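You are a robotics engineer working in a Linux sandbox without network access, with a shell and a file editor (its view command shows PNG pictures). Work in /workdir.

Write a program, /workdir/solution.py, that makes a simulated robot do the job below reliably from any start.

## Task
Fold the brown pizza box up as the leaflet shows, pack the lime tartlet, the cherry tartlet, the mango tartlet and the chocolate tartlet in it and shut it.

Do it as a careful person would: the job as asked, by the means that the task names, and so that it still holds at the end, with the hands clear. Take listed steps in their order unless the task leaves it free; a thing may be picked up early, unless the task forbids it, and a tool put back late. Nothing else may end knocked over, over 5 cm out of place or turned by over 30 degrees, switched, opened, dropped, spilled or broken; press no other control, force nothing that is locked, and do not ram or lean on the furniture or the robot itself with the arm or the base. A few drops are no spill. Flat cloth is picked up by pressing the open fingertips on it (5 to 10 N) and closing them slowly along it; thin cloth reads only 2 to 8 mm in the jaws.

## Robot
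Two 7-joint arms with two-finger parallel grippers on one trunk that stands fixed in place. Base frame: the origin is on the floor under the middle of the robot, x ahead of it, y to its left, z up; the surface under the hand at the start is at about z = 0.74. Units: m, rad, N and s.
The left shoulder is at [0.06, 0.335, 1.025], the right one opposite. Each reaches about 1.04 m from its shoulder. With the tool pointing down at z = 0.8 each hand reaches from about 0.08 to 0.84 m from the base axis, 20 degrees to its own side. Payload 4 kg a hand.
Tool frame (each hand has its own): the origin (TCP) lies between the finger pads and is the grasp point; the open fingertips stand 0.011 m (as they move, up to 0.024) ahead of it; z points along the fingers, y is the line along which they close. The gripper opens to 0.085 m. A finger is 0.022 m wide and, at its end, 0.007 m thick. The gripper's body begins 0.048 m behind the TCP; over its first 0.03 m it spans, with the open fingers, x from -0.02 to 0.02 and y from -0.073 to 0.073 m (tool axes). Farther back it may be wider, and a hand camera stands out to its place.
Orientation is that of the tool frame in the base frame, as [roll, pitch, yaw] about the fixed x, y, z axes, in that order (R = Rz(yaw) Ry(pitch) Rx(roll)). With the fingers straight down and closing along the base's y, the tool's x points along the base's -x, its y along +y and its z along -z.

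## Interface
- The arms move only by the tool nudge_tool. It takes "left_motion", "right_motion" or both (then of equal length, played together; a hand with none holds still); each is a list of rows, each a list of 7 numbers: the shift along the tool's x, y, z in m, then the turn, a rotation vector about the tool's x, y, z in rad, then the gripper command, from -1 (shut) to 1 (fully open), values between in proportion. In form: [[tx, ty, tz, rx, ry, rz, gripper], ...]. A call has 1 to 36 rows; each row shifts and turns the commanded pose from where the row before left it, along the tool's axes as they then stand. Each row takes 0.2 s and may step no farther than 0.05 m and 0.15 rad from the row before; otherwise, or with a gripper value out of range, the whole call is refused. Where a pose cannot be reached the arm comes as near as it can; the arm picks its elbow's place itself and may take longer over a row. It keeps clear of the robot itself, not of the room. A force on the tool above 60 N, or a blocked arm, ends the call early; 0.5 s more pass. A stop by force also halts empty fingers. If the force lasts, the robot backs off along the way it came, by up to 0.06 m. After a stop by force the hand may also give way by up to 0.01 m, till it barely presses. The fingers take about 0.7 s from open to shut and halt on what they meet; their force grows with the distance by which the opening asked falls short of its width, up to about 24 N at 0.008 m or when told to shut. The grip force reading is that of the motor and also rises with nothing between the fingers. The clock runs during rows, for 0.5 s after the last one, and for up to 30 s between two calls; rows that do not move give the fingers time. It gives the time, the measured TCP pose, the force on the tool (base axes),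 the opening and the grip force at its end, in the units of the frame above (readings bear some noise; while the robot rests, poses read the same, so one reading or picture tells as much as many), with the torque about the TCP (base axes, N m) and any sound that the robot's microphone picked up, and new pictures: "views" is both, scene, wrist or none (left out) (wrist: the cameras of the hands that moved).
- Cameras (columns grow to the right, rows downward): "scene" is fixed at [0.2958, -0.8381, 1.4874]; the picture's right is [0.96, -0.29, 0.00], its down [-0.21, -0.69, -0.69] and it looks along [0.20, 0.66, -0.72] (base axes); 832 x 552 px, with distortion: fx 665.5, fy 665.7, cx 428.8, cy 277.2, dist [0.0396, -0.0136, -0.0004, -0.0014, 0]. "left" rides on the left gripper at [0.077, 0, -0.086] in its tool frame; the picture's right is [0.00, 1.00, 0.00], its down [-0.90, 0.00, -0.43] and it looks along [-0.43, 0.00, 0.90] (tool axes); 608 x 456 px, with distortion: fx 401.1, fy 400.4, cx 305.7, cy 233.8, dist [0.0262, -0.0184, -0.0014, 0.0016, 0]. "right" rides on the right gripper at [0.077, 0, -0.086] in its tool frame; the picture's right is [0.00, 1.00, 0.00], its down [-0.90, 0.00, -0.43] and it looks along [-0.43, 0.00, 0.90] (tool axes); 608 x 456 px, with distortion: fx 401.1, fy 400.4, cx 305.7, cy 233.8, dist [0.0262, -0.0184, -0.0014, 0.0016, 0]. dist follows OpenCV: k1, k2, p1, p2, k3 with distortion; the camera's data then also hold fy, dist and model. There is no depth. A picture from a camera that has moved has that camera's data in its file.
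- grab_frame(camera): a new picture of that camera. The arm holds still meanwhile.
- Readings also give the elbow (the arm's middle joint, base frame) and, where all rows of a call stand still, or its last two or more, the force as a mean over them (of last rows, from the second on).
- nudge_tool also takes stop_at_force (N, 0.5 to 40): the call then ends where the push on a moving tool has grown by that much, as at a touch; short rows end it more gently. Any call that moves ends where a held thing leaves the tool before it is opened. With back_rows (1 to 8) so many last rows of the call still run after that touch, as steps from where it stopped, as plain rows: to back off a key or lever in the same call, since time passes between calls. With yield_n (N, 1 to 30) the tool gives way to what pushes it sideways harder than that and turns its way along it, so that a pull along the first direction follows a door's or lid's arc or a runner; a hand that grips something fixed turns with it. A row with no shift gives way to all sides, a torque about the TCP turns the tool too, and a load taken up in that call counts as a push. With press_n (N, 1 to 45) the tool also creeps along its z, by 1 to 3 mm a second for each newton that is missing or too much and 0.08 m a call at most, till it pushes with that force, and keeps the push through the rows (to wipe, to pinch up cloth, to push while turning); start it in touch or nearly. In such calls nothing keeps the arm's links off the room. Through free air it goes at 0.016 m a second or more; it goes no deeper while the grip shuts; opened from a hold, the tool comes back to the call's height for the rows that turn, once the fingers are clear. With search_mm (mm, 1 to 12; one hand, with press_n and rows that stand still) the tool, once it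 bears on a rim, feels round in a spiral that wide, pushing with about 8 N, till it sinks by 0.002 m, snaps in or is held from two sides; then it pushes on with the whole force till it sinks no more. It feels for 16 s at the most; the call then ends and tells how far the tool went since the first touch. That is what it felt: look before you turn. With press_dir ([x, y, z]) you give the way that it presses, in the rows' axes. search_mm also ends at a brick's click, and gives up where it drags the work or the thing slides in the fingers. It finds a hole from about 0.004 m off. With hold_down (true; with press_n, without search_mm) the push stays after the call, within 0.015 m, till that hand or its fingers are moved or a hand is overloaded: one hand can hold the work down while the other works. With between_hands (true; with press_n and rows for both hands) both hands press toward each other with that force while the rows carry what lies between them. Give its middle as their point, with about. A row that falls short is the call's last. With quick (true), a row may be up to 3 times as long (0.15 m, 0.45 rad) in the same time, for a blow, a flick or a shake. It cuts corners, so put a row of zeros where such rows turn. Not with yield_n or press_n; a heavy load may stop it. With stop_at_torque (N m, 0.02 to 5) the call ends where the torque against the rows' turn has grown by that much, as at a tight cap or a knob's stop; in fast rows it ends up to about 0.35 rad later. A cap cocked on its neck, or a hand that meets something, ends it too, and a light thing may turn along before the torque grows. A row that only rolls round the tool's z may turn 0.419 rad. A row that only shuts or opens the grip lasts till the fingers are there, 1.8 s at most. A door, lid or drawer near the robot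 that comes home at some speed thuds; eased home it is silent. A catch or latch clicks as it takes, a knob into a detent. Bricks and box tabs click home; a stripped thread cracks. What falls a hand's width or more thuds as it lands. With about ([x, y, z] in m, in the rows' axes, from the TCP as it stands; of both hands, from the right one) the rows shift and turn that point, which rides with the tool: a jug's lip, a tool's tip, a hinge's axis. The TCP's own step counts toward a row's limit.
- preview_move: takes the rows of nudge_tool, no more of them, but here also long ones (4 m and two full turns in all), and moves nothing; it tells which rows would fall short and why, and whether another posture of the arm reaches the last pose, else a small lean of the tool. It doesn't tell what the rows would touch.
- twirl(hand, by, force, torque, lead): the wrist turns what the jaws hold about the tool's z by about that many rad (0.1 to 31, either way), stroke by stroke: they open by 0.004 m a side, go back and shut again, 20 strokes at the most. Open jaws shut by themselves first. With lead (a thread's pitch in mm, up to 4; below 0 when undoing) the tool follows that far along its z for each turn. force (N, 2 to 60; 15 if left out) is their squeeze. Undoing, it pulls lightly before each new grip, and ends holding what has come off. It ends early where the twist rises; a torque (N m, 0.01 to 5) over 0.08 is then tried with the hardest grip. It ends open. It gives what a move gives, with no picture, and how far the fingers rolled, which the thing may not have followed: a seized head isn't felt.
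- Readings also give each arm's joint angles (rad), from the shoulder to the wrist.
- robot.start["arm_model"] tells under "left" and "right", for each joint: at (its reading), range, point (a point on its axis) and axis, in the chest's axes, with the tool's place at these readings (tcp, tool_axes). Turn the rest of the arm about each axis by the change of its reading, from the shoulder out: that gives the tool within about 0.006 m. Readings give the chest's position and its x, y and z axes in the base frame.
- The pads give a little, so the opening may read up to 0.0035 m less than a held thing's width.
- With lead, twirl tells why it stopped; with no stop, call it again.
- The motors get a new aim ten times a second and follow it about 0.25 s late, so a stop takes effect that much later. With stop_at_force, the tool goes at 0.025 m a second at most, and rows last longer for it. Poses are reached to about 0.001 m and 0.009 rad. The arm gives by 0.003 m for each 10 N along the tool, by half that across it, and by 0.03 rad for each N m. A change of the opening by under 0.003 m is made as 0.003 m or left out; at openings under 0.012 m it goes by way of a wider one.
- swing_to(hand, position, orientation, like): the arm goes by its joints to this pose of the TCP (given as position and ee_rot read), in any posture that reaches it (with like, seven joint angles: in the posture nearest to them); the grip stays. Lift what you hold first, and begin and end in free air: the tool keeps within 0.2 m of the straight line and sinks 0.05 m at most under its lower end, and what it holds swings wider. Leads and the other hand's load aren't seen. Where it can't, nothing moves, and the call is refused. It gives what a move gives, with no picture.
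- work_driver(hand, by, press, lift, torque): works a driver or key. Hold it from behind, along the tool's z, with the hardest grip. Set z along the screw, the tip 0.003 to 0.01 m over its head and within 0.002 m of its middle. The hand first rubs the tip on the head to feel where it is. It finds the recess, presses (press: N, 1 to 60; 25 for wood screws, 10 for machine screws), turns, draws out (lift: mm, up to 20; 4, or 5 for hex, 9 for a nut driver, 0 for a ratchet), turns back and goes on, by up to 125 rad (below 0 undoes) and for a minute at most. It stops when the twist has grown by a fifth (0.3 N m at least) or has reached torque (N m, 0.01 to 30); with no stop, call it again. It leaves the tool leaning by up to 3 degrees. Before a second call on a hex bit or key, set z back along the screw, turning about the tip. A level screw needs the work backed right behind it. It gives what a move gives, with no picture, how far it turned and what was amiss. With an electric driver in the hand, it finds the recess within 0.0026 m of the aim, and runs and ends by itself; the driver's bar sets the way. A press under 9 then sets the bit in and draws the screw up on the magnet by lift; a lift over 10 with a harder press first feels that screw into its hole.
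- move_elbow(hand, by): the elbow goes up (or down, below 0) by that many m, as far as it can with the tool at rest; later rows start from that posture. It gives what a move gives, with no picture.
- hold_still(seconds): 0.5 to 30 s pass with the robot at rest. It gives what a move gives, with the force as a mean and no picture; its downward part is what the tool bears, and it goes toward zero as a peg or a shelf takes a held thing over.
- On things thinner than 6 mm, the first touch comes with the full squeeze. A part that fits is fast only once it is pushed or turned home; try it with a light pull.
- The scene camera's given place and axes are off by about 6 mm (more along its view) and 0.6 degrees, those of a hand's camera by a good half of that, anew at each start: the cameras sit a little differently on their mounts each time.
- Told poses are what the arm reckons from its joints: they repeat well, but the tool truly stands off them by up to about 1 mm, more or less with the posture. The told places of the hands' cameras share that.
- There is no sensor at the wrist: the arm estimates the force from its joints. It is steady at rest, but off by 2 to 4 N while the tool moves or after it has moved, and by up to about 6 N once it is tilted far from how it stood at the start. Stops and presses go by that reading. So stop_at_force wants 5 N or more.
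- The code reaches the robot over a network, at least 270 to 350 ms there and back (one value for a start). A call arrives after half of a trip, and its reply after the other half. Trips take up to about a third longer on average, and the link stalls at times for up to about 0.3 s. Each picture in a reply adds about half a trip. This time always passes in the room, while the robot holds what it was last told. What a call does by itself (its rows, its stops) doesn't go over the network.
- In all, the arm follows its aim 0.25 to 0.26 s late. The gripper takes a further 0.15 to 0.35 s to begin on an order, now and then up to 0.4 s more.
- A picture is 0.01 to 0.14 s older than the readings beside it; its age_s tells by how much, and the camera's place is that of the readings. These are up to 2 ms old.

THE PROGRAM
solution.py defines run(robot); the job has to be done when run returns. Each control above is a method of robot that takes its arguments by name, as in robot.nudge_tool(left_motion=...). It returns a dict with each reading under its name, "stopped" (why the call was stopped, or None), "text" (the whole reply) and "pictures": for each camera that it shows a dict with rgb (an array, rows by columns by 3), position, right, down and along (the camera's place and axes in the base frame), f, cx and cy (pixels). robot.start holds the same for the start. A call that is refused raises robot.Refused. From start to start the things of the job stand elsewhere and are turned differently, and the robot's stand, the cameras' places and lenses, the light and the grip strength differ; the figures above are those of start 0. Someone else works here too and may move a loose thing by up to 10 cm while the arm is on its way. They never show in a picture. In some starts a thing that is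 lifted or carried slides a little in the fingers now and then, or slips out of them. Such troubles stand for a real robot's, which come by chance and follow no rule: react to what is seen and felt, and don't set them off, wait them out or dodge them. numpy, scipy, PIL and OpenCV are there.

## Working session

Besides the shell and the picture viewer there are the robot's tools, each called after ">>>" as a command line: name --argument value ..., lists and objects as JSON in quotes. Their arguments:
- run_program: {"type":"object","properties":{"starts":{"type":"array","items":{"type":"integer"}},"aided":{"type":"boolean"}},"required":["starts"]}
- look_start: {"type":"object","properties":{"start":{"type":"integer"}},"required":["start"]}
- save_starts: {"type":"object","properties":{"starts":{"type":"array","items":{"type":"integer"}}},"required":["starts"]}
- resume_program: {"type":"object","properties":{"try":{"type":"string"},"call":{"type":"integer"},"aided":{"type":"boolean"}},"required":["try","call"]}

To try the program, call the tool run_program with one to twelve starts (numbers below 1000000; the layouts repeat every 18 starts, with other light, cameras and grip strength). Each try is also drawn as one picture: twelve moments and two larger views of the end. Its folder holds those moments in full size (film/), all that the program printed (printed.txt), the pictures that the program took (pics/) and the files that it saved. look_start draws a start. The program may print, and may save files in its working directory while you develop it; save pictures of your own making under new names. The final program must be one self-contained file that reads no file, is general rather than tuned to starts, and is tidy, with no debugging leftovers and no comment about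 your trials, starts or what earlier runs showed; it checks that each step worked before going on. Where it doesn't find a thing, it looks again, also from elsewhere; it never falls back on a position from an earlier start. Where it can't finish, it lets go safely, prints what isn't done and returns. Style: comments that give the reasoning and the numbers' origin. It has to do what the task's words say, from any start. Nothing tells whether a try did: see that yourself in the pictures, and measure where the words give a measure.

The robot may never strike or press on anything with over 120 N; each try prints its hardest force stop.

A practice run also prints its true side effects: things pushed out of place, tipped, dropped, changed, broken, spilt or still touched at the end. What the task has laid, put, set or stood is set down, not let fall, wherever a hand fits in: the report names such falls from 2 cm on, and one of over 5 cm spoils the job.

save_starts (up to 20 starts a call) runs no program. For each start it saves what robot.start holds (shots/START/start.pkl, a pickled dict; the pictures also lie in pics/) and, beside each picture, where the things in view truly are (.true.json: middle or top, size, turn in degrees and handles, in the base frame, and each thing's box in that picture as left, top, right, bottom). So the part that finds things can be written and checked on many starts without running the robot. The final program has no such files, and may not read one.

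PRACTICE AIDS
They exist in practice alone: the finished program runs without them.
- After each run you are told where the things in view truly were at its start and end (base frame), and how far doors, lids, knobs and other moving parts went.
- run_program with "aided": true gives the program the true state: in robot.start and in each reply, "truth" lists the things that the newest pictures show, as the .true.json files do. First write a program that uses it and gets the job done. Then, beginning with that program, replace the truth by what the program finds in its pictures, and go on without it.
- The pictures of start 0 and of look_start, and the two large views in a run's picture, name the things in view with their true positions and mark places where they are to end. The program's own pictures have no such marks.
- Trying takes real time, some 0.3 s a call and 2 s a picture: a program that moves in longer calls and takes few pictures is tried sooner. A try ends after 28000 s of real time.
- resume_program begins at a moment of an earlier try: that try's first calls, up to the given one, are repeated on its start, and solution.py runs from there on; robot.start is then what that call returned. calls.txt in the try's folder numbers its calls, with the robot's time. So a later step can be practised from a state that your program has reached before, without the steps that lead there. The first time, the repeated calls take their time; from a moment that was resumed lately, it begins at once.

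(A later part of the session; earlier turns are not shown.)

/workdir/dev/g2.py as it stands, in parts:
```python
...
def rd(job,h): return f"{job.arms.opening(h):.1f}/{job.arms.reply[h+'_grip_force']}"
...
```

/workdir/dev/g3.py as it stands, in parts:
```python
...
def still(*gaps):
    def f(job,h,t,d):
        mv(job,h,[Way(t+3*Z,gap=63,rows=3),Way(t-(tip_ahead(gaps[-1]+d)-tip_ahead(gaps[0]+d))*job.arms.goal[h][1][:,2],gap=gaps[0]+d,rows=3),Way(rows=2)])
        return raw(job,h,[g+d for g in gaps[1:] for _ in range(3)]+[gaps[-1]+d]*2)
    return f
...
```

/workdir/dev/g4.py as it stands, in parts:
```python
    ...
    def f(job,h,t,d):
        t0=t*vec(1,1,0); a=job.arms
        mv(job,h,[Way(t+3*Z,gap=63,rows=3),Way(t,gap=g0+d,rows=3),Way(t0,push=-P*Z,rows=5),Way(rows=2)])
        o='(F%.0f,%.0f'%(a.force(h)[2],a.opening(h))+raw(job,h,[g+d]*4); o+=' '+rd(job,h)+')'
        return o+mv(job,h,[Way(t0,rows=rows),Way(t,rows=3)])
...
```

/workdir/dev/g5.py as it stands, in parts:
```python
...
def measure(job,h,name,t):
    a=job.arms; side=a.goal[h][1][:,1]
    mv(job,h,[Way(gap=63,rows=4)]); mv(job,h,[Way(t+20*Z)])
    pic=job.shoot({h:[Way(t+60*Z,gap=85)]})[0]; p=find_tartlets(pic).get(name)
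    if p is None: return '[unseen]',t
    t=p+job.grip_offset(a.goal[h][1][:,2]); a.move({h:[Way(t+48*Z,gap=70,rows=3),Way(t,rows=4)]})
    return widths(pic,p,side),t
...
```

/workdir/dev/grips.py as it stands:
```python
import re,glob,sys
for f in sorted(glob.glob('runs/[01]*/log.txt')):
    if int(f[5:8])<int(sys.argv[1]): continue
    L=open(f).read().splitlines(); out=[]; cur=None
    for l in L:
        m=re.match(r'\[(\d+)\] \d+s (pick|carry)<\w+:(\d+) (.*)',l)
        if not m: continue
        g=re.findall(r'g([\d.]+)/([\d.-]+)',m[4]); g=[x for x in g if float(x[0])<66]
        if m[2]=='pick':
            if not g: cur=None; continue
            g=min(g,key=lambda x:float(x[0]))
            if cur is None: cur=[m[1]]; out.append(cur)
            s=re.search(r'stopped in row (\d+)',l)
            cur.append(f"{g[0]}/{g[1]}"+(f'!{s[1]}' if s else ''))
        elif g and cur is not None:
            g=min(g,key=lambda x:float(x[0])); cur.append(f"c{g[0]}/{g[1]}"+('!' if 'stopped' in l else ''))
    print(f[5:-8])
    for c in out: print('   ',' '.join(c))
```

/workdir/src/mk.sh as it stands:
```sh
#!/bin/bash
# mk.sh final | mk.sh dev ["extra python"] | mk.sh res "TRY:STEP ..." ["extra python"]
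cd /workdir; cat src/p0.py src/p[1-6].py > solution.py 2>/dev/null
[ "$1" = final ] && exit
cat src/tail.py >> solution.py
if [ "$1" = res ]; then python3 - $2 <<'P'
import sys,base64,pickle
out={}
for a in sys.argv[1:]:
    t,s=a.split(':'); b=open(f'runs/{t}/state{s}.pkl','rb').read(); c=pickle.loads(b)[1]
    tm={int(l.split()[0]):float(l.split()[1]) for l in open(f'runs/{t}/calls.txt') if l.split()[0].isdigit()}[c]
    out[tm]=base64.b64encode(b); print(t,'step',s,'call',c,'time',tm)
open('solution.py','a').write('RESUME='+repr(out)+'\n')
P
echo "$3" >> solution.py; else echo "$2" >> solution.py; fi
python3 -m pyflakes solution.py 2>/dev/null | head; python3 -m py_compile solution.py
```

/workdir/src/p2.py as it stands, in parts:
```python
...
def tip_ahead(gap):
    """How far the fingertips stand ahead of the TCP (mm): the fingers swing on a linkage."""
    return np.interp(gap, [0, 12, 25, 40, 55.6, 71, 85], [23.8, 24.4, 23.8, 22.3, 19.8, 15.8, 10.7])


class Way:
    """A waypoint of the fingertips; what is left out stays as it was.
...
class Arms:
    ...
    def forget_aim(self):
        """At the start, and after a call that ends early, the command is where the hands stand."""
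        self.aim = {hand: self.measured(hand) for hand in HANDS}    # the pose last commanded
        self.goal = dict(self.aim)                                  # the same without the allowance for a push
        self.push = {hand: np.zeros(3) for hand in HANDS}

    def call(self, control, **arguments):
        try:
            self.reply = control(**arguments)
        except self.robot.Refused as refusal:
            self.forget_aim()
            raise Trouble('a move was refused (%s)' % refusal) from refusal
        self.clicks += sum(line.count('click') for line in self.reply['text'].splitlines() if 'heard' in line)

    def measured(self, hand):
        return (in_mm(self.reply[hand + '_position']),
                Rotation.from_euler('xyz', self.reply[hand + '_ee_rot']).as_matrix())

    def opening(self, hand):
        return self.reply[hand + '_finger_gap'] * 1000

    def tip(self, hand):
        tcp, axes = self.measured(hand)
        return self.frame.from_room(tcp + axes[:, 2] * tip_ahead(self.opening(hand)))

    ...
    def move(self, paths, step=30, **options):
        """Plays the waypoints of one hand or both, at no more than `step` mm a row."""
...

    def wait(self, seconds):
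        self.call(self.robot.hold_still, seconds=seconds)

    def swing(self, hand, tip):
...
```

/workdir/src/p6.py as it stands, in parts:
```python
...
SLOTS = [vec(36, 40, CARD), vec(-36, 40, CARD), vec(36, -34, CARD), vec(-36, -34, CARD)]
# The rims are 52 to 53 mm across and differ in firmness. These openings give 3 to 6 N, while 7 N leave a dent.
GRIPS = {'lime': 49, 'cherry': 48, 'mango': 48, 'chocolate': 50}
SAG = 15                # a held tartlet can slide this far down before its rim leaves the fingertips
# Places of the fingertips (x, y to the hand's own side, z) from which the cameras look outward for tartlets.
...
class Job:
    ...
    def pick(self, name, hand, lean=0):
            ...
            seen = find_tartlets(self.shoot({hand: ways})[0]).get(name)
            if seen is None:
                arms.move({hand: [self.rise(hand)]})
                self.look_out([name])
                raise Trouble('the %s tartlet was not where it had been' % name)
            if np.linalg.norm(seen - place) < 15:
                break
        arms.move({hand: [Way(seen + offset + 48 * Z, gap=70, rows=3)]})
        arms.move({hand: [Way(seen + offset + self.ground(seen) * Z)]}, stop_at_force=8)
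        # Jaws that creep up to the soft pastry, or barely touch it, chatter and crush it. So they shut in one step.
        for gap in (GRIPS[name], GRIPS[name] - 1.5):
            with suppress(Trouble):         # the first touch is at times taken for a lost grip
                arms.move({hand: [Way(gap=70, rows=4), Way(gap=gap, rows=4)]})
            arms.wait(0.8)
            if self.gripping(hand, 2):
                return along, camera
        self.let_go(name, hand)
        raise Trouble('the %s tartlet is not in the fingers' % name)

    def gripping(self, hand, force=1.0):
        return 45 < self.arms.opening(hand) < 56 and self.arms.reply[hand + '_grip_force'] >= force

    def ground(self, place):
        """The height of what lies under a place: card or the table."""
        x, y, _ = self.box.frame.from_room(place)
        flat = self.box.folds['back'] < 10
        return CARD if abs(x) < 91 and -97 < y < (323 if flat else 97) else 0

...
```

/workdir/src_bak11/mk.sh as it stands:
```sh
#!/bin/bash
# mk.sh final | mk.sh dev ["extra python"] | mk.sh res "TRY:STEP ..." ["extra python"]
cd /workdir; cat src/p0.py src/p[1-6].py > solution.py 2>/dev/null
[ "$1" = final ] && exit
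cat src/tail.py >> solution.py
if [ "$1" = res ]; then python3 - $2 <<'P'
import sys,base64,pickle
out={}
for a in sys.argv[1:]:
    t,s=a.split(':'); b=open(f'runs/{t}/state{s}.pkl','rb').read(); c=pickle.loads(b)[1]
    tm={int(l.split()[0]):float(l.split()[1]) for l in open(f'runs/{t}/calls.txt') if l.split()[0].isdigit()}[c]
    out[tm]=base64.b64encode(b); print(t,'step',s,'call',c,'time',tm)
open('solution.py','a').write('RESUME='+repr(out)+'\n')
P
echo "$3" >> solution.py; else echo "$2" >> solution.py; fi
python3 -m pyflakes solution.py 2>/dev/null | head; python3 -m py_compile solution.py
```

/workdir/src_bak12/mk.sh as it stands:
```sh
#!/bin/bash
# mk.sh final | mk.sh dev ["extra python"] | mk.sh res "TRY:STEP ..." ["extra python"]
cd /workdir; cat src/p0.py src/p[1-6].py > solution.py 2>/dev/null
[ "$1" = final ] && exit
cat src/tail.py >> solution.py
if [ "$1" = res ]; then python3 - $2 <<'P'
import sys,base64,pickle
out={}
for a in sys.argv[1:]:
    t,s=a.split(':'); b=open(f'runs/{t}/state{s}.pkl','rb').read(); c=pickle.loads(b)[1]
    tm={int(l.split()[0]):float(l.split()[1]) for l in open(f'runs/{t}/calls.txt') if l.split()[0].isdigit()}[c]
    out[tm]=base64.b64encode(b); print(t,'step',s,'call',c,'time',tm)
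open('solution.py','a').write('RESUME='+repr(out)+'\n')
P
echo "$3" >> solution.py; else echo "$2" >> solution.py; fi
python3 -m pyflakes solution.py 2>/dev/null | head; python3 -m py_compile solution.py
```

```bash
cd /workdir; for d in runs/099_* runs/098_*; do echo $d; grep -E "RES (cher|mang)|^   [a-z]" $d/log.txt | cut -c1-420; done
```

```text
runs/099_start216
[91] RES cher r lean0 [54.1x55.6] 49.3/7.4 L49.3/6.7 [54.1x55.6] 49.3/7.5 49.3/7.1 49.3/8.1 49.7/7.1 49.3/7.8 49.3/6.9 49.3/8.3 49.3/7.0 49.7/7.1 49.3/7.0 49.3/7.1 49.3/6.8 49.3/7.0 49.3/7.2 49.3/7.1 49.7/6.9 49.3/8.2 49.3/7.0 49.7/7.1 49.3/7.7 L49.3/7.5 [54.0x55.7]
[175] RES mang l lean5 [53.9x55.2] 50.0/8.1 L50.0/6.7 [54.0x55.2] 49.7/7.4 49.7/7.8 49.7/7.1 49.7/8.4 49.7/6.7 49.7/7.5 49.7/6.7 49.3/8.6 49.7/6.9 49.3/7.6 49.3/7.1 49.3/8.6 49.7/7.1 49.3/7.9 49.3/7.1 49.3/8.3 49.7/6.7 49.3/7.7 49.3/8.0 49.3/6.8 L49.3/7.2 [53.9x55.2]
runs/099_start241
[122] RES cher r lean0 [54.0x55.1] 49.1/9.2 L49.1/9.6 [53.6x55.2] 49.1/9.6 49.1/8.9 49.1/8.5 49.1/8.7 49.1/9.0 48.4/8.0 48.8/9.1 !50.8/2.0>47.2/1.6 46.8/2.0 !46.8/0.6 46.8/0.0 46.4/1.3 46.8/0.9 46.8/0.1 46.8/0.4 46.4/0.9 46.4/0.0 46.4/0.4 46.8/0.3 46.8/0.8 L46.8/0.9 [48.3x55.1]
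[206] RES mang l lean10 [54.4x56.2] 48.8/8.2 L48.8/9.2 [53.6x56.4] 48.8/9.2 48.8/8.7 48.8/9.0 48.8/9.0 48.8/9.1 48.8/9.4 48.8/8.8 48.8/9.3 48.8/8.8 48.8/9.1 48.8/9.0 48.8/9.7 48.8/9.1 !46.8/0.4 46.4/1.1 46.4/0.6 46.8/0.7 46.8/0.3 46.8/0.7 46.4/1.4 L46.1/1.0 [48.2x56.4]
runs/099_start247
[122] RES cher r lean0 [54.4x55.2] 48.8/10.9 L!48.8/10.4 [54.4x55.4] 48.8/11.1 48.8/10.0 49.2/8.7 48.8/9.4 48.8/8.9 48.8/9.9 48.8/9.6 48.8/10.1 48.8/9.0 48.8/8.4 48.8/10.5 48.8/9.7 48.8/10.5 48.8/10.5 48.8/10.4 48.8/9.9 48.8/11.1 48.8/10.3 48.8/10.0 48.8/9.7 L48.8/9.8 [54.4x55.3]
[206] RES mang l lean5 [54.6x55.8] 48.8/9.9 L49.2/10.0 [54.8x56.0] 48.8/8.4 48.8/8.5 48.8/8.5 48.8/8.1 49.2/8.1 48.8/9.6 48.8/8.2 49.2/8.3 48.8/8.5 48.8/8.9 48.8/8.3 48.8/7.9 48.8/8.7 48.8/8.4 48.4/9.2 48.8/7.8 48.8/8.2 48.8/8.4 48.4/9.0 48.4/8.9 L48.4/8.6 [54.1x55.7]
runs/099_start250
[122] RES cher r lean0 [54.6x55.5] 48.8/10.4 L!48.8/10.3 [54.4x55.2] 48.8/10.6 48.8/11.1 48.4/8.3 48.0/8.6 46.0/5.6 46.8/3.6 47.2/2.6 47.2/2.9 !48.8/0.0>46.4/0.7 46.8/1.3 46.8/0.5 46.4/0.8 46.4/0.8 46.4/0.1 46.8/0.1 46.4/1.0 46.4/0.7 46.4/0.4 46.8/0.1 46.8/0.5 L46.8/0.6 [49.0x55.2]
[206] RES mang l lean0 [55.2x56.1] 48.8/8.9 L48.8/9.5 [55.1x56.0] 48.8/11.5 48.8/8.4 48.8/9.9 48.8/9.7 48.8/9.8 48.8/9.5 48.8/10.0 48.8/11.4 48.8/9.6 48.8/9.2 48.8/9.2 48.8/9.4 48.8/9.9 48.8/9.7 48.8/11.2 48.8/9.4 48.8/9.5 48.8/9.4 48.8/8.5 48.8/9.7 L48.8/9.4 [55.0x56.0]
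runs/098_start241
   c:(F-21,56 50.4/9.6)50.8/8.5 b:(F-32,58 52.0/12.5)50.8/6.1 a:(F-20,56 51.1/7.0)!51.7/4.7>49.1/0.0 b:(F-4,57 50.8/6.1)50.8/6.3 a:(F-22,57 51.7/8.0)!59.6/0.1>51.1/3.7 c:(F-20,54 50.4/10.6)50.4/7.1 c:(F-23,62 50.8/11.7)50.0/9.0 a:(F-18,68 51.7/8.1)50.8/5.0 b:(F-36,58 51.7/12.7)50.8/5.4 c:(F-19,61 50.8/13.2)50.4/7.2 a:(F-23,61 52.0/9.7)50.8/4.9 b:(F-36,59 51.7/12.6)50.8/4.9
[110] RES cher r lean0 
   a:(F-3,58 50.8/5.3)50.4/4.6 c:(F-3,53 47.2/6.3)46.8/5.7 b-3:(F-35,64 48.8/10.1)47.2/4.3 c-3:(F-25,52 47.5/12.6)46.8/4.9 a-3:(F-24,60 46.8/9.1)46.4/5.6 b-3:(F-35,54 48.4/12.4)49.7/0.1>46.4/1.0
   d:48.8/9.2 d:48.8/8.4 d:48.8/8.7 d:48.8/9.1 d:48.8/8.8 d:48.4/10.9
[154] RES mang l lean10 
   b:(F-29,64 54.0/14.1)!56.9/1.4>49.1/0.7 c-3:(F-24,52 48.1/7.7)47.2/5.6 a-3:(F-23,53 44.8/22.5)46.4/2.8 a-4:(F-1,54! 46.4/1.9)46.4/2.4
   d:!47.2/1.5>46.4/0.8 d:46.4/0.6 d:46.4/0.7 d:46.8/0.2 d:46.8/0.1 d:46.1/0.5
runs/098_start247
   a:(F0,58 51.6/3.7)51.6/3.5 c:(F-21,60 50.8/13.4)50.4/7.4 b:(F-36,57 51.6/13.4)50.4/6.7 a:(F-20,61 51.6/8.2)50.8/4.6 c:(F-21,63 51.2/14.0)50.4/7.7 b:(F-37,57 51.6/13.0)50.8/4.3 a:(F-26,57 51.6/10.3)50.8/5.2 b:(F-37,62 52.4/17.8)50.8/5.6 c:(F-27,56 51.2/13.0)50.4/9.0 a:(F-4,53 50.8/5.1)50.8/4.6 b:(F-35,58 51.6/14.6)50.8/6.5 c:(F-21,63 50.8/12.4)50.4/6.5
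[126] RES cher r lean0 
   b:(F-31,57 51.6/10.5)50.4/3.0 a:(F-20,62 49.2/21.4)49.2/7.4 c:(F-16,69 50.4/11.3)50.0/4.2 b:(F-35,58 51.2/14.2)!49.2/4.6>49.6/1.7 a-2:(F-24,59 49.2/7.3)!50.4/0.0>57.6/0.0 c-3.5:(F-24,54 46.8/9.4)46.8/6.5 b-3.5:(F-34,48 48.0/11.0)47.2/5.8 c-3.5:(F-19,58 47.2/12.1)46.8/8.4 a-3.5:(F-18,52 48.0/7.4)!49.6/0.1>47.2/2.9 c-4:(F-2,54! 45.6/13.2)45.2/4.6
   d:48.8/9.6 d:48.8/10.3 d:48.8/9.9 d:48.8/10.1 d:48.8/9.3 d:48.8/9.9
[178] RES mang l lean5 
   b:(F-34,52 52.0/14.2)!52.0/0.0>49.6/1.0 a-2:(F-21,54 46.0/20.1)!48.4/2.0 c-3:(F-22,54 47.6/8.8)46.8/6.7 c-3:(F-23,48 47.2/9.8)47.2/5.7 b-3:(F-6,57 50.4/0.3)!45.6/4.5 a-4:(F-23,50 46.8/6.7)!47.2/2.4>46.4/1.4
   d:48.8/8.4 d:48.8/8.7 d:48.8/8.5 d:48.4/9.9 d:48.8/8.3 d:48.8/8.6
runs/098_start250
   a:(F-19,56 51.6/7.1)51.2/4.8 b:(F0,54 50.8/7.4)50.8/4.3 c:(F-2,54 50.4/8.5)50.4/8.1 a:(F-22,60 51.6/8.3)50.8/5.0 b:(F1,58! 51.2/3.7)50.8/4.6 c:(F-21,55 50.8/9.9)50.4/8.2 b:(F-31,56 51.6/14.8)50.4/7.0 a:(F-20,62 51.6/8.9)51.2/3.9 c:(F-21,57 50.8/13.8)50.4/6.9 a:(F-21,61 52.0/8.3)50.8/4.7 c:(F1,58 50.4/8.0)50.4/7.2 b:(F-30,56 51.6/12.9)50.8/5.5
[98] RES cher r lean0 
   b:(F-31,57 52.0/11.4)!49.6/0.1 c-1.5:(F-23,54 48.4/6.5)!50.4/0.0>47.2/0.1 a-3.0:(F-23,57! 45.2/5.9)47.6/0.1
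   d:48.8/9.4 d:48.4/9.4 d:48.4/8.6 d:48.4/9.5 d:48.4/8.7 d:48.4/9.6
[158] RES mang l lean0 
   b:(F-4,54 50.0/5.4)49.6/4.6 a:(F-21,63 51.2/7.6)50.4/2.5 c:(F-21,56 50.4/12.8)49.6/4.6 a:(F-22,56 47.2/21.7)48.8/5.3 b-1:(F-33,57 50.8/14.8)49.2/4.0 c-1:(F2,56 47.6/0.3)!47.6/1.9 a-4:(F1,53 47.2/4.3)46.8/3.9 c-4:(F-1,50 52.0/4.8)45.6/4.4
   d:48.8/9.3 d:48.8/9.8 d:48.4/10.9 d:48.8/9.7 d:48.8/8.9 d:48.8/8.9
```

```bash
cd /workdir; cat > dev/g8.py <<'E'
def deep(asked,n,g0=62):
    def fn(job,h,name,t):
        if name not in asked: return ''
        a=job.arms; o,t=measure(job,h,name,t); side=a.measured(h)[1][:,1]; f=still(g0,asked[name])
        o+=f(job,h,t,0)+rd(job,h); a.wait(20); o+='>'+rd(job,h)
        w,t=measure(job,h,name,t); o+=w+' '
        for i in range(n):
            x=f(job,h,t+side*random.uniform(-1.2,1.2),0); g,F=a.opening(h),a.reply[h+'_grip_force']
            if x or F<5 or F>16 or g>52: o+=f' X{i}:{x}'+rd(job,h); break
            o+='%x'%round(F)
        return o+' '+measure(job,h,name,t)[0]
    return fn
E
src/mk.sh dev "$(cat dev/g2.py dev/g3.py dev/g4.py dev/g5.py dev/g8.py; echo "EXP=experiment(deep({'cherry':44.8,'mango':44.8},70))")"
```

```text
(no output)
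```

>>> run_program --starts '[241,247,250,205]'

```text
start 241: the program ran to its end; ended at 520 s after 179 calls; force stops 0; side effects: tartlet broken; tartlet broken; picture: runs/102_start241/film.png
truly, at the start (base frame, m): brown pizza box middle [0.612, -0.091, 0.741], turned -18.0 degrees; lime tartlet middle [0.529, 0.313, 0.755], turned -98.0 degrees; brown pizza box inside top [0.612, -0.089, 0.743], turned -18.0 degrees; cherry tartlet middle [0.615, -0.412, 0.755], turned 63.0 degrees; mango tartlet middle [0.789, 0.321, 0.755], turned -4.0 degrees; chocolate tartlet middle [0.737, -0.52, 0.755], turned -149.0 degrees; brown pizza box inner wall middle [0.559, -0.25, 0.741], turned to 0.0 degrees (shut 90.0, open 0.0); brown pizza box left front ear middle [0.467, -0.17, 0.741], turned to 0.0 degrees (shut 90.0, open 0.0); brown pizza box wall top middle [0.567, -0.227, 0.741], turned to 0.0 degrees (shut 90.0, open 0.0); brown pizza box front wall middle [0.575, -0.203, 0.741], turned to -0.0 degrees (shut 90.0, open 0.0); brown pizza box left back ear middle [0.541, 0.056, 0.741], turned to 0.0 degrees (shut 90.0, open 0.0); brown pizza box left lid wing middle [0.586, 0.164, 0.741], turned to 0.0 degrees (shut 90.0, open 0.0); brown pizza box left side middle [0.504, -0.056, 0.741], turned to 0.0 degrees (shut 90.0, open 0.0); brown pizza box right front ear middle [0.681, -0.241, 0.741], turned to 0.0 degrees (shut 90.0, open 0.0); brown pizza box back wall middle [0.649, 0.021, 0.741], turned to -0.0 degrees (shut 90.0, open 0.0); brown pizza box lid middle [0.684, 0.129, 0.741], turned to 0.0 degrees (shut 90.0, open 0.0)
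truly, at the end (base frame, m): brown pizza box middle [0.612, -0.091, 0.741], turned -18.0 degrees; lime tartlet middle [0.529, 0.313, 0.755], turned -98.0 degrees; brown pizza box inside top [0.612, -0.089, 0.743], turned -18.0 degrees; cherry tartlet middle [0.618, -0.417, 0.755], turned 56.0 degrees; mango tartlet middle [0.793, 0.321, 0.755], turned -10.0 degrees; chocolate tartlet middle [0.737, -0.52, 0.755], turned -149.0 degrees; brown pizza box lid flap middle [0.718, 0.232, 0.741], turned to 0.0 degrees (shut 90.0, open 0.0); brown pizza box lid middle [0.684, 0.129, 0.741], turned to 0.0 degrees (shut 90.0, open 0.0); brown pizza box right lid wing middle [0.783, 0.099, 0.741], turned to 0.0 degrees (shut 90.0, open 0.0); brown pizza box left lid wing middle [0.586, 0.164, 0.741], turned to 0.0 degrees (shut 90.0, open 0.0); brown pizza box right front ear middle [0.681, -0.241, 0.741], turned to 0.0 degrees (shut 90.0, open 0.0); brown pizza box inner wall middle [0.559, -0.25, 0.741], turned to 0.0 degrees (shut 90.0, open 0.0); brown pizza box back wall middle [0.649, 0.021, 0.741], turned to -0.0 degrees (shut 90.0, open 0.0); brown pizza box right back ear middle [0.756, -0.015, 0.741], turned to 0.0 degrees (shut 90.0, open 0.0); brown pizza box wall top middle [0.567, -0.227, 0.741], turned to 0.0 degrees (shut 90.0, open 0.0); brown pizza box front wall middle [0.575, -0.203, 0.741], turned to -0.0 degrees (shut 90.0, open 0.0)
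truly, parts that move: brown pizza box inner wall turns from 90 (shut) to 0 (open) degrees: 0 at the start, 0 to 0 on the way, 0 at the end; brown pizza box left front ear turns from 90 (shut) to 0 (open) degrees: 0 at the start, 0 to 0 on the way, 0 at the end; brown pizza box wall top turns from 90 (shut) to 0 (open) degrees: 0 at the start, 0 to 0 on the way, 0 at the end; brown pizza box front wall turns from 90 (shut) to 0 (open) degrees: -0 at the start, -0 to -0 on the way, -0 at the end; brown pizza box left back ear turns from 90 (shut) to 0 (open) degrees: 0 at the start, 0 to 0 on the way, 0 at the end; brown pizza box left lid wing turns from 90 (shut) to 0 (open) degrees: 0 at the start, 0 to 0 on the way, 0 at the end; brown pizza box left side turns from 90 (shut) to 0 (open) degrees: 0 at the start, 0 to 0 on the way, 0 at the end; brown pizza box right front ear turns from 90 (shut) to 0 (open) degrees: 0 at the start, 0 to 0 on the way, 0 at the end

start 247: the program ran to its end; ended at 940 s after 337 calls; force stops 0; side effects: none; picture: runs/102_start247/film.png
truly, at the start (base frame, m): brown pizza box middle [0.594, 0.038, 0.741], turned 21.0 degrees; lime tartlet middle [0.524, 0.456, 0.755], turned 36.0 degrees; brown pizza box inside top [0.593, 0.039, 0.743], turned 21.0 degrees; cherry tartlet middle [0.521, -0.352, 0.755], turned 170.0 degrees; mango tartlet middle [0.764, 0.333, 0.755], turned -83.0 degrees; chocolate tartlet middle [0.637, -0.342, 0.755], turned -146.0 degrees; brown pizza box lid middle [0.51, 0.253, 0.741], turned to 0.0 degrees (shut 90.0, open 0.0); brown pizza box lid flap middle [0.471, 0.354, 0.741], turned to 0.0 degrees (shut 90.0, open 0.0); brown pizza box left lid wing middle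 [0.412, 0.218, 0.741], turned to 0.0 degrees (shut 90.0, open 0.0); brown pizza box right lid wing middle [0.606, 0.293, 0.741], turned to 0.0 degrees (shut 90.0, open 0.0); brown pizza box back wall middle [0.551, 0.148, 0.741], turned to -0.0 degrees (shut 90.0, open 0.0); brown pizza box left back ear middle [0.446, 0.106, 0.741], turned to 0.0 degrees (shut 90.0, open 0.0); brown pizza box left front ear middle [0.532, -0.116, 0.741], turned to 0.0 degrees (shut 90.0, open 0.0); brown pizza box right back ear middle [0.656, 0.188, 0.741], turned to 0.0 degrees (shut 90.0, open 0.0); brown pizza box inner wall middle [0.654, -0.119, 0.741], turned to 0.0 degrees (shut 90.0, open 0.0); brown pizza box wall top middle [0.646, -0.096, 0.741], turned to 0.0 degrees (shut 90.0, open 0.0)
truly, at the end (base frame, m): brown pizza box middle [0.594, 0.038, 0.741], turned 21.0 degrees; brown pizza box inside top [0.593, 0.039, 0.743], turned 21.0 degrees; cherry tartlet middle [0.526, -0.353, 0.755], turned 169.0 degrees; mango tartlet middle [0.772, 0.333, 0.755], turned -79.0 degrees; chocolate tartlet middle [0.637, -0.342, 0.755], turned -146.0 degrees; brown pizza box right lid wing middle [0.606, 0.293, 0.741], turned to 0.0 degrees (shut 90.0, open 0.0); brown pizza box right back ear middle [0.656, 0.188, 0.741], turned to 0.0 degrees (shut 90.0, open 0.0); brown pizza box inner wall middle [0.654, -0.119, 0.741], turned to 0.0 degrees (shut 90.0, open 0.0); brown pizza box wall top middle [0.646, -0.096, 0.741], turned to 0.0 degrees (shut 90.0, open 0.0); brown pizza box left front ear middle [0.532, -0.116, 0.741], turned to 0.0 degrees (shut 90.0, open 0.0); brown pizza box right side middle [0.699, 0.078, 0.741], turned to 0.0 degrees (shut 90.0, open 0.0);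 brown pizza box front wall middle [0.637, -0.073, 0.741], turned to -0.0 degrees (shut 90.0, open 0.0); brown pizza box lid middle [0.51, 0.253, 0.741], turned to 0.0 degrees (shut 90.0, open 0.0); box leaflet middle [0.874, 0.047, 0.873], turned -83.0 degrees; brown pizza box back wall middle [0.551, 0.148, 0.741], turned to -0.0 degrees (shut 90.0, open 0.0); brown pizza box right front ear middle [0.743, -0.034, 0.741], turned to 0.0 degrees (shut 90.0, open 0.0)
truly, parts that move: brown pizza box lid turns from 90 (shut) to 0 (open) degrees: 0 at the start, 0 to 0 on the way, 0 at the end; brown pizza box lid flap turns from 90 (shut) to 0 (open) degrees: 0 at the start, 0 to 0 on the way, 0 at the end; brown pizza box left lid wing turns from 90 (shut) to 0 (open) degrees: 0 at the start, 0 to 0 on the way, 0 at the end; brown pizza box right lid wing turns from 90 (shut) to 0 (open) degrees: 0 at the start, 0 to 0 on the way, 0 at the end; brown pizza box back wall turns from 90 (shut) to 0 (open) degrees: -0 at the start, -0 to -0 on the way, -0 at the end; brown pizza box left back ear turns from 90 (shut) to 0 (open) degrees: 0 at the start, 0 to 0 on the way, 0 at the end; brown pizza box left front ear turns from 90 (shut) to 0 (open) degrees: 0 at the start, 0 to 0 on the way, 0 at the end; brown pizza box right back ear turns from 90 (shut) to 0 (open) degrees: 0 at the start, 0 to 0 on the way, 0 at the end

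start 250: the program ran to its end; ended at 932 s after 337 calls; force stops 0; side effects: none; picture: runs/102_start250/film.png
truly, at the start (base frame, m): brown pizza box middle [0.542, -0.037, 0.741], turned -16.0 degrees; lime tartlet middle [0.396, 0.157, 0.755], turned -148.0 degrees; brown pizza box inside top [0.543, -0.035, 0.743], turned -16.0 degrees; cherry tartlet middle [0.442, -0.383, 0.755], turned 96.0 degrees; mango tartlet middle [0.639, 0.377, 0.755], turned -12.0 degrees; chocolate tartlet middle [0.523, -0.318, 0.755], turned -8.0 degrees; brown pizza box inner wall middle [0.496, -0.198, 0.741], turned to 0.0 degrees (shut 90.0, open 0.0); brown pizza box wall top middle [0.503, -0.175, 0.741], turned to 0.0 degrees (shut 90.0, open 0.0); brown pizza box front wall middle [0.51, -0.151, 0.741], turned to -0.0 degrees (shut 90.0, open 0.0); brown pizza box right front ear middle [0.618, -0.184, 0.741], turned to 0.0 degrees (shut 90.0, open 0.0); brown pizza box left front ear middle [0.401, -0.122, 0.741], turned to 0.0 degrees (shut 90.0, open 0.0); brown pizza box right side middle [0.651, -0.068, 0.741], turned to 0.0 degrees (shut 90.0, open 0.0); brown pizza box left back ear middle [0.466, 0.107, 0.741], turned to 0.0 degrees (shut 90.0, open 0.0); brown pizza box left side middle [0.434, -0.006, 0.741], turned to 0.0 degrees (shut 90.0, open 0.0); brown pizza box left lid wing middle [0.507, 0.217, 0.741], turned to 0.0 degrees (shut 90.0, open 0.0); brown pizza box back wall middle [0.575, 0.077, 0.741], turned to -0.0 degrees (shut 90.0, open 0.0)
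truly, at the end (base frame, m): brown pizza box middle [0.542, -0.037, 0.741], turned -16.0 degrees; brown pizza box inside top [0.543, -0.035, 0.743], turned -16.0 degrees; cherry tartlet middle [0.446, -0.382, 0.755], turned 101.0 degrees; mango tartlet middle [0.645, 0.373, 0.755], turned -11.0 degrees; chocolate tartlet middle [0.523, -0.318, 0.755], turned -8.0 degrees; brown pizza box lid flap middle [0.636, 0.29, 0.741], turned to 0.0 degrees (shut 90.0, open 0.0); brown pizza box inner wall middle [0.496, -0.198, 0.741], turned to 0.0 degrees (shut 90.0, open 0.0); brown pizza box wall top middle [0.503, -0.175, 0.741], turned to 0.0 degrees (shut 90.0, open 0.0); brown pizza box right front ear middle [0.618, -0.184, 0.741], turned to 0.0 degrees (shut 90.0, open 0.0); brown pizza box front wall middle [0.51, -0.151, 0.741], turned to -0.0 degrees (shut 90.0, open 0.0); brown pizza box lid middle [0.606, 0.185, 0.741], turned to 0.0 degrees (shut 90.0, open 0.0); brown pizza box left lid wing middle [0.507, 0.217, 0.741], turned to 0.0 degrees (shut 90.0, open 0.0); brown pizza box right lid wing middle [0.707, 0.159, 0.741], turned to 0.0 degrees (shut 90.0, open 0.0); brown pizza box left front ear middle [0.401, -0.122, 0.741], turned to 0.0 degrees (shut 90.0, open 0.0); brown pizza box right side middle [0.651, -0.068, 0.741], turned to 0.0 degrees (shut 90.0, open 0.0); brown pizza box back wall middle [0.575, 0.077, 0.741], turned to -0.0 degrees (shut 90.0, open 0.0)
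truly, parts that move: brown pizza box inner wall turns from 90 (shut) to 0 (open) degrees: 0 at the start, 0 to 0 on the way, 0 at the end; brown pizza box wall top turns from 90 (shut) to 0 (open) degrees: 0 at the start, 0 to 0 on the way, 0 at the end; brown pizza box front wall turns from 90 (shut) to 0 (open) degrees: -0 at the start, -0 to -0 on the way, -0 at the end; brown pizza box right front ear turns from 90 (shut) to 0 (open) degrees: 0 at the start, 0 to 0 on the way, 0 at the end; brown pizza box left front ear turns from 90 (shut) to 0 (open) degrees: 0 at the start, 0 to 0 on the way, 0 at the end; brown pizza box right side turns from 90 (shut) to 0 (open) degrees: 0 at the start, 0 to 0 on the way, 0 at the end; brown pizza box left back ear turns from 90 (shut) to 0 (open) degrees: 0 at the start, 0 to 0 on the way, 0 at the end; brown pizza box left side turns from 90 (shut) to 0 (open) degrees: 0 at the start, 0 to 0 on the way, 0 at the end

start 205: the program ran to its end; ended at 907 s after 337 calls; force stops 0; side effects: none; picture: runs/102_start205/film.png
truly, at the start (base frame, m): brown pizza box middle [0.612, -0.091, 0.741], turned -18.0 degrees; lime tartlet middle [0.529, 0.313, 0.755], turned -98.0 degrees; brown pizza box inside top [0.612, -0.089, 0.743], turned -18.0 degrees; cherry tartlet middle [0.615, -0.412, 0.755], turned 63.0 degrees; mango tartlet middle [0.789, 0.321, 0.755], turned -4.0 degrees; chocolate tartlet middle [0.737, -0.52, 0.755], turned -149.0 degrees; brown pizza box inner wall middle [0.559, -0.25, 0.741], turned to 0.0 degrees (shut 90.0, open 0.0); brown pizza box left front ear middle [0.467, -0.17, 0.741], turned to 0.0 degrees (shut 90.0, open 0.0); brown pizza box wall top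 middle [0.567, -0.227, 0.741], turned to 0.0 degrees (shut 90.0, open 0.0); brown pizza box left back ear middle [0.541, 0.056, 0.741], turned to 0.0 degrees (shut 90.0, open 0.0); brown pizza box front wall middle [0.575, -0.203, 0.741], turned to -0.0 degrees (shut 90.0, open 0.0); brown pizza box left lid wing middle [0.586, 0.164, 0.741], turned to 0.0 degrees (shut 90.0, open 0.0); brown pizza box left side middle [0.504, -0.056, 0.741], turned to 0.0 degrees (shut 90.0, open 0.0); brown pizza box right front ear middle [0.681, -0.241, 0.741], turned to 0.0 degrees (shut 90.0, open 0.0); brown pizza box back wall middle [0.649, 0.021, 0.741], turned to -0.0 degrees (shut 90.0, open 0.0); brown pizza box lid middle [0.684, 0.129, 0.741], turned to 0.0 degrees (shut 90.0, open 0.0)
truly, at the end (base frame, m): brown pizza box middle [0.612, -0.091, 0.741], turned -18.0 degrees; brown pizza box inside top [0.612, -0.089, 0.743], turned -18.0 degrees; cherry tartlet middle [0.622, -0.412, 0.755], turned 56.0 degrees; mango tartlet middle [0.799, 0.323, 0.755], turned -11.0 degrees; chocolate tartlet middle [0.737, -0.52, 0.755], turned -149.0 degrees; brown pizza box lid flap middle [0.718, 0.232, 0.741], turned to 0.0 degrees (shut 90.0, open 0.0); brown pizza box lid middle [0.684, 0.129, 0.741], turned to 0.0 degrees (shut 90.0, open 0.0); brown pizza box right lid wing middle [0.783, 0.099, 0.741], turned to 0.0 degrees (shut 90.0, open 0.0); brown pizza box left lid wing middle [0.586, 0.164, 0.741], turned to 0.0 degrees (shut 90.0, open 0.0); brown pizza box right front ear middle [0.681, -0.241, 0.741], turned to 0.0 degrees (shut 90.0, open 0.0); brown pizza box inner wall middle [0.559, -0.25, 0.741], turned to 0.0 degrees (shut 90.0, open 0.0); brown pizza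 box wall top middle [0.567, -0.227, 0.741], turned to 0.0 degrees (shut 90.0, open 0.0); brown pizza box back wall middle [0.649, 0.021, 0.741], turned to -0.0 degrees (shut 90.0, open 0.0); brown pizza box right back ear middle [0.756, -0.015, 0.741], turned to 0.0 degrees (shut 90.0, open 0.0); brown pizza box front wall middle [0.575, -0.203, 0.741], turned to -0.0 degrees (shut 90.0, open 0.0); brown pizza box left back ear middle [0.541, 0.056, 0.741], turned to 0.0 degrees (shut 90.0, open 0.0)
truly, parts that move: brown pizza box inner wall turns from 90 (shut) to 0 (open) degrees: 0 at the start, 0 to 0 on the way, 0 at the end; brown pizza box left front ear turns from 90 (shut) to 0 (open) degrees: 0 at the start, 0 to 0 on the way, 0 at the end; brown pizza box wall top turns from 90 (shut) to 0 (open) degrees: 0 at the start, 0 to 0 on the way, 0 at the end; brown pizza box left back ear turns from 90 (shut) to 0 (open) degrees: 0 at the start, 0 to 0 on the way, 0 at the end; brown pizza box front wall turns from 90 (shut) to 0 (open) degrees: -0 at the start, -0 to -0 on the way, -0 at the end; brown pizza box left lid wing turns from 90 (shut) to 0 (open) degrees: 0 at the start, 0 to 0 on the way, 0 at the end; brown pizza box left side turns from 90 (shut) to 0 (open) degrees: 0 at the start, 0 to 0 on the way, 0 at the end; brown pizza box right front ear turns from 90 (shut) to 0 (open) degrees: 0 at the start, 0 to 0 on the way, 0 at the end
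```

```bash
cd /workdir; for d in runs/102_*; do echo $d; grep -E "RES (cher|mang)|^   [a-z]" $d/log.txt; done
```

```text
runs/102_start205
[170] RES cher r lean0 [54.2x55.5]49.2/12.4>49.2/12.3[54.2x55.4] dddcccbccddceccccbdccccccbbcbcbbccbcbccccccbbccccbccccbccbbcccccccbacc [54.0x55.4]
[330] RES mang l lean10 [54.6x56.1]49.2/12.1>49.2/12.1[54.2x56.1] ccccbcbcbbcbbaaaba9bababa9b99ba99b999ba9888ba99ba988b99999b998b9999888 [53.8x56.2]
runs/102_start241
[102] RES cher r lean0 [54.0x55.4]47.5/9.3>47.5/9.0[52.2x55.3] a999999898989a999998889999999999996 X35:45.2/4.1 [49.0x55.2]
[172] RES mang l lean10 [54.5x56.3]48.1/10.3>48.1/10.9[52.9x56.2] 999999999899889999988988 X24:!46.8/0.0 [47.4x56.2]
runs/102_start247
[170] RES cher r lean0 [54.3x55.3]48.4/12.3>48.4/13.0[54.3x55.4] cbbabaabcabbbbbcbaccbbaabbcabaabadaaacbabbbbbaaccbbabbbbabbcbbbcbbbaab [53.7x55.3]
[330] RES mang l lean5 [54.7x55.7]47.6/10.6>48.0/10.2[53.5x55.8] babacaa998988988988888879888898888888889889888898988888988888898888888 [52.8x56.0]
runs/102_start250
[170] RES cher r lean0 [54.5x55.3]47.6/9.3>47.6/9.2[52.8x55.4] ba9989999998999a998999999999889a889799899a99999899989999a999999aa989a9 [52.7x55.6]
[330] RES mang l lean0 [54.9x55.7]48.0/13.9>48.0/14.5[54.8x55.9] bccaabbcccbbbcaca9abcbbbabbbbbcbbcbcbbbbbbccccbccbbcbcbbccccccbccbbccb [53.9x56.0]
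```

```bash
cd /workdir; cp -r src src_bak13
python3 - <<'E'
import re
p='src/p2.py'; s=open(p).read()
old='''    def wait(self, seconds):
        self.call(self.robot.hold_still, seconds=seconds)
'''
new=old+'''
    def jaws(self, hand, gap):
        """Opens or shuts the jaws in one step while the arm keeps still; tells whether they have come to rest."""
        self.call(self.robot.nudge_tool, **{hand + '_motion': [[0.0] * 6 + [gap / 42.5 - 1]] * 4})
        self.gap[hand], first = gap, self.opening(hand)
        if self.reply['stopped']:       # a bounce at the first touch is taken for a lost grip
            self.forget_aim()
        self.wait(0.5)
        return abs(self.opening(hand) - first) < 1
'''
assert old in s; open(p,'w').write(s.replace(old,new))
p='src/p6.py'; s=open(p).read()
def rep(a,b):
    global s
    assert s.count(a)==1,a; s=s.replace(a,b)
rep('''# The rims are 52 to 53 mm across and differ in firmness. These openings give 3 to 6 N, while 7 N leave a dent.
GRIPS = {'lime': 49, 'cherry': 48, 'mango': 48, 'chocolate': 50}
''','''# The rims are 52 to 53 mm across and differ in firmness. Jaws that hold one with under 7 N can bounce, and their
# blows of over 20 N crush it. These openings give 8 to 12 N, which stays steady and dents by a millimetre or so at worst.
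GRIPS = {'lime': 47.5, 'cherry': 45.5, 'mango': 45.5, 'chocolate': 49}
''')
rep('''        arms.move({hand: [Way(seen + offset + self.ground(seen) * Z)]}, stop_at_force=8)
        # Jaws that creep up to the soft pastry, or barely touch it, chatter and crush it. So they shut in one step.
        for gap in (GRIPS[name], GRIPS[name] - 1.5):
            with suppress(Trouble):         # the first touch is at times taken for a lost grip
                arms.move({hand: [Way(gap=70, rows=4), Way(gap=gap, rows=4)]})
            arms.wait(0.8)
            if self.gripping(hand, 2):
                return along, camera
''','''        advance = along * (tip_ahead(GRIPS[name]) - tip_ahead(70))      # of the fingertips as they shut
        arms.move({hand: [Way(seen + offset + self.ground(seen) * Z - advance), Way(rows=2)]}, stop_at_force=8)
        for gap in (GRIPS[name], GRIPS[name] - 3):      # the second is for a tartlet that has a dent
            if not arms.jaws(hand, gap):
                break
            if self.gripping(hand, 3):
                return along, camera
''')
rep('''    def gripping(self, hand, force=1.0):
        return 45 < self.arms.opening(hand) < 56 and''','''    def gripping(self, hand, force=1.5):
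        """Whether something of a tartlet's width is held; empty jaws at rest read under 1 N."""
        return 42 < self.arms.opening(hand) < 56 and''')
rep('''        with suppress(Trouble):
            arms.move({hand: [Way(gap=63, rows=4)]})
        arms.move({hand: [Way(gap=63), Way(arms.tip(hand) + 10 * Z, rows=2), Way(arms.tip(hand) + 65 * Z)]})
''','''        arms.jaws(hand, 63)
        arms.move({hand: [Way(arms.tip(hand) + 10 * Z, rows=2), Way(arms.tip(hand) + 65 * Z)]})
''')
open(p,'w').write(s)
E
awk 'length>120{print FILENAME": "FNR": "length}' src/p*.py; grep -n "gripping\|let_go" src/p6.py; python3 dev/grips.py 94 2>/dev/null | tail -30 | cut -c1-200
```

```text
src/p6.py: 9: 122
186:            if self.gripping(hand, 3):
188:        self.let_go(name, hand)
191:    def gripping(self, hand, force=1.5):
211:                if not self.gripping(hand) or arms.tip(hand)[2] < ways[-2].tip[2] - 10:
216:            if not self.gripping(hand):
226:            self.let_go(name, hand)
228:    def let_go(self, name, hand):
233:        if self.gripping(hand) and arms.tip(hand)[2] > down[2] + 3:
    177 50.3/5.4 50.3/5.8 c50.3/5.3 c50.3/5.6
    188 50.0/8.0 50.8/4.8 c50.8/4.2 c50.8/4.8
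    199 52.9/6.0 52.9/5.6 c52.9/5.9 c52.9/5.6
096_start240
096_start241
096_start247
096_start250
097_start240
097_start241
097_start247
097_start250
098_start241
098_start247
098_start250
099_start216
099_start241
099_start247
099_start250
100_start240
100_start241
100_start247
100_start250
101_start240
101_start241
101_start247
101_start250
102_start205
102_start241
102_start247
102_start250
```

```bash
cd /workdir; python3 - <<'E'
p='src/p6.py'; s=open(p).read()
a='''# The rims are 52 to 53 mm across and differ in firmness. Jaws that hold one with under 7 N can bounce, and their
# blows of over 20 N crush it. These openings give 8 to 12 N, which stays steady and dents by a millimetre or so at worst.
'''
b='''# The rims are 52 to 53 mm across and differ in firmness. Jaws that take one with under 7 N can bounce, and their
# blows of over 20 N crush it. These openings give 8 to 12 N: steady, and a dent of a millimetre or so at worst.
'''
assert a in s; open(p,'w').write(s.replace(a,b))
E
src/mk.sh dev
```

```text
(no output)
```

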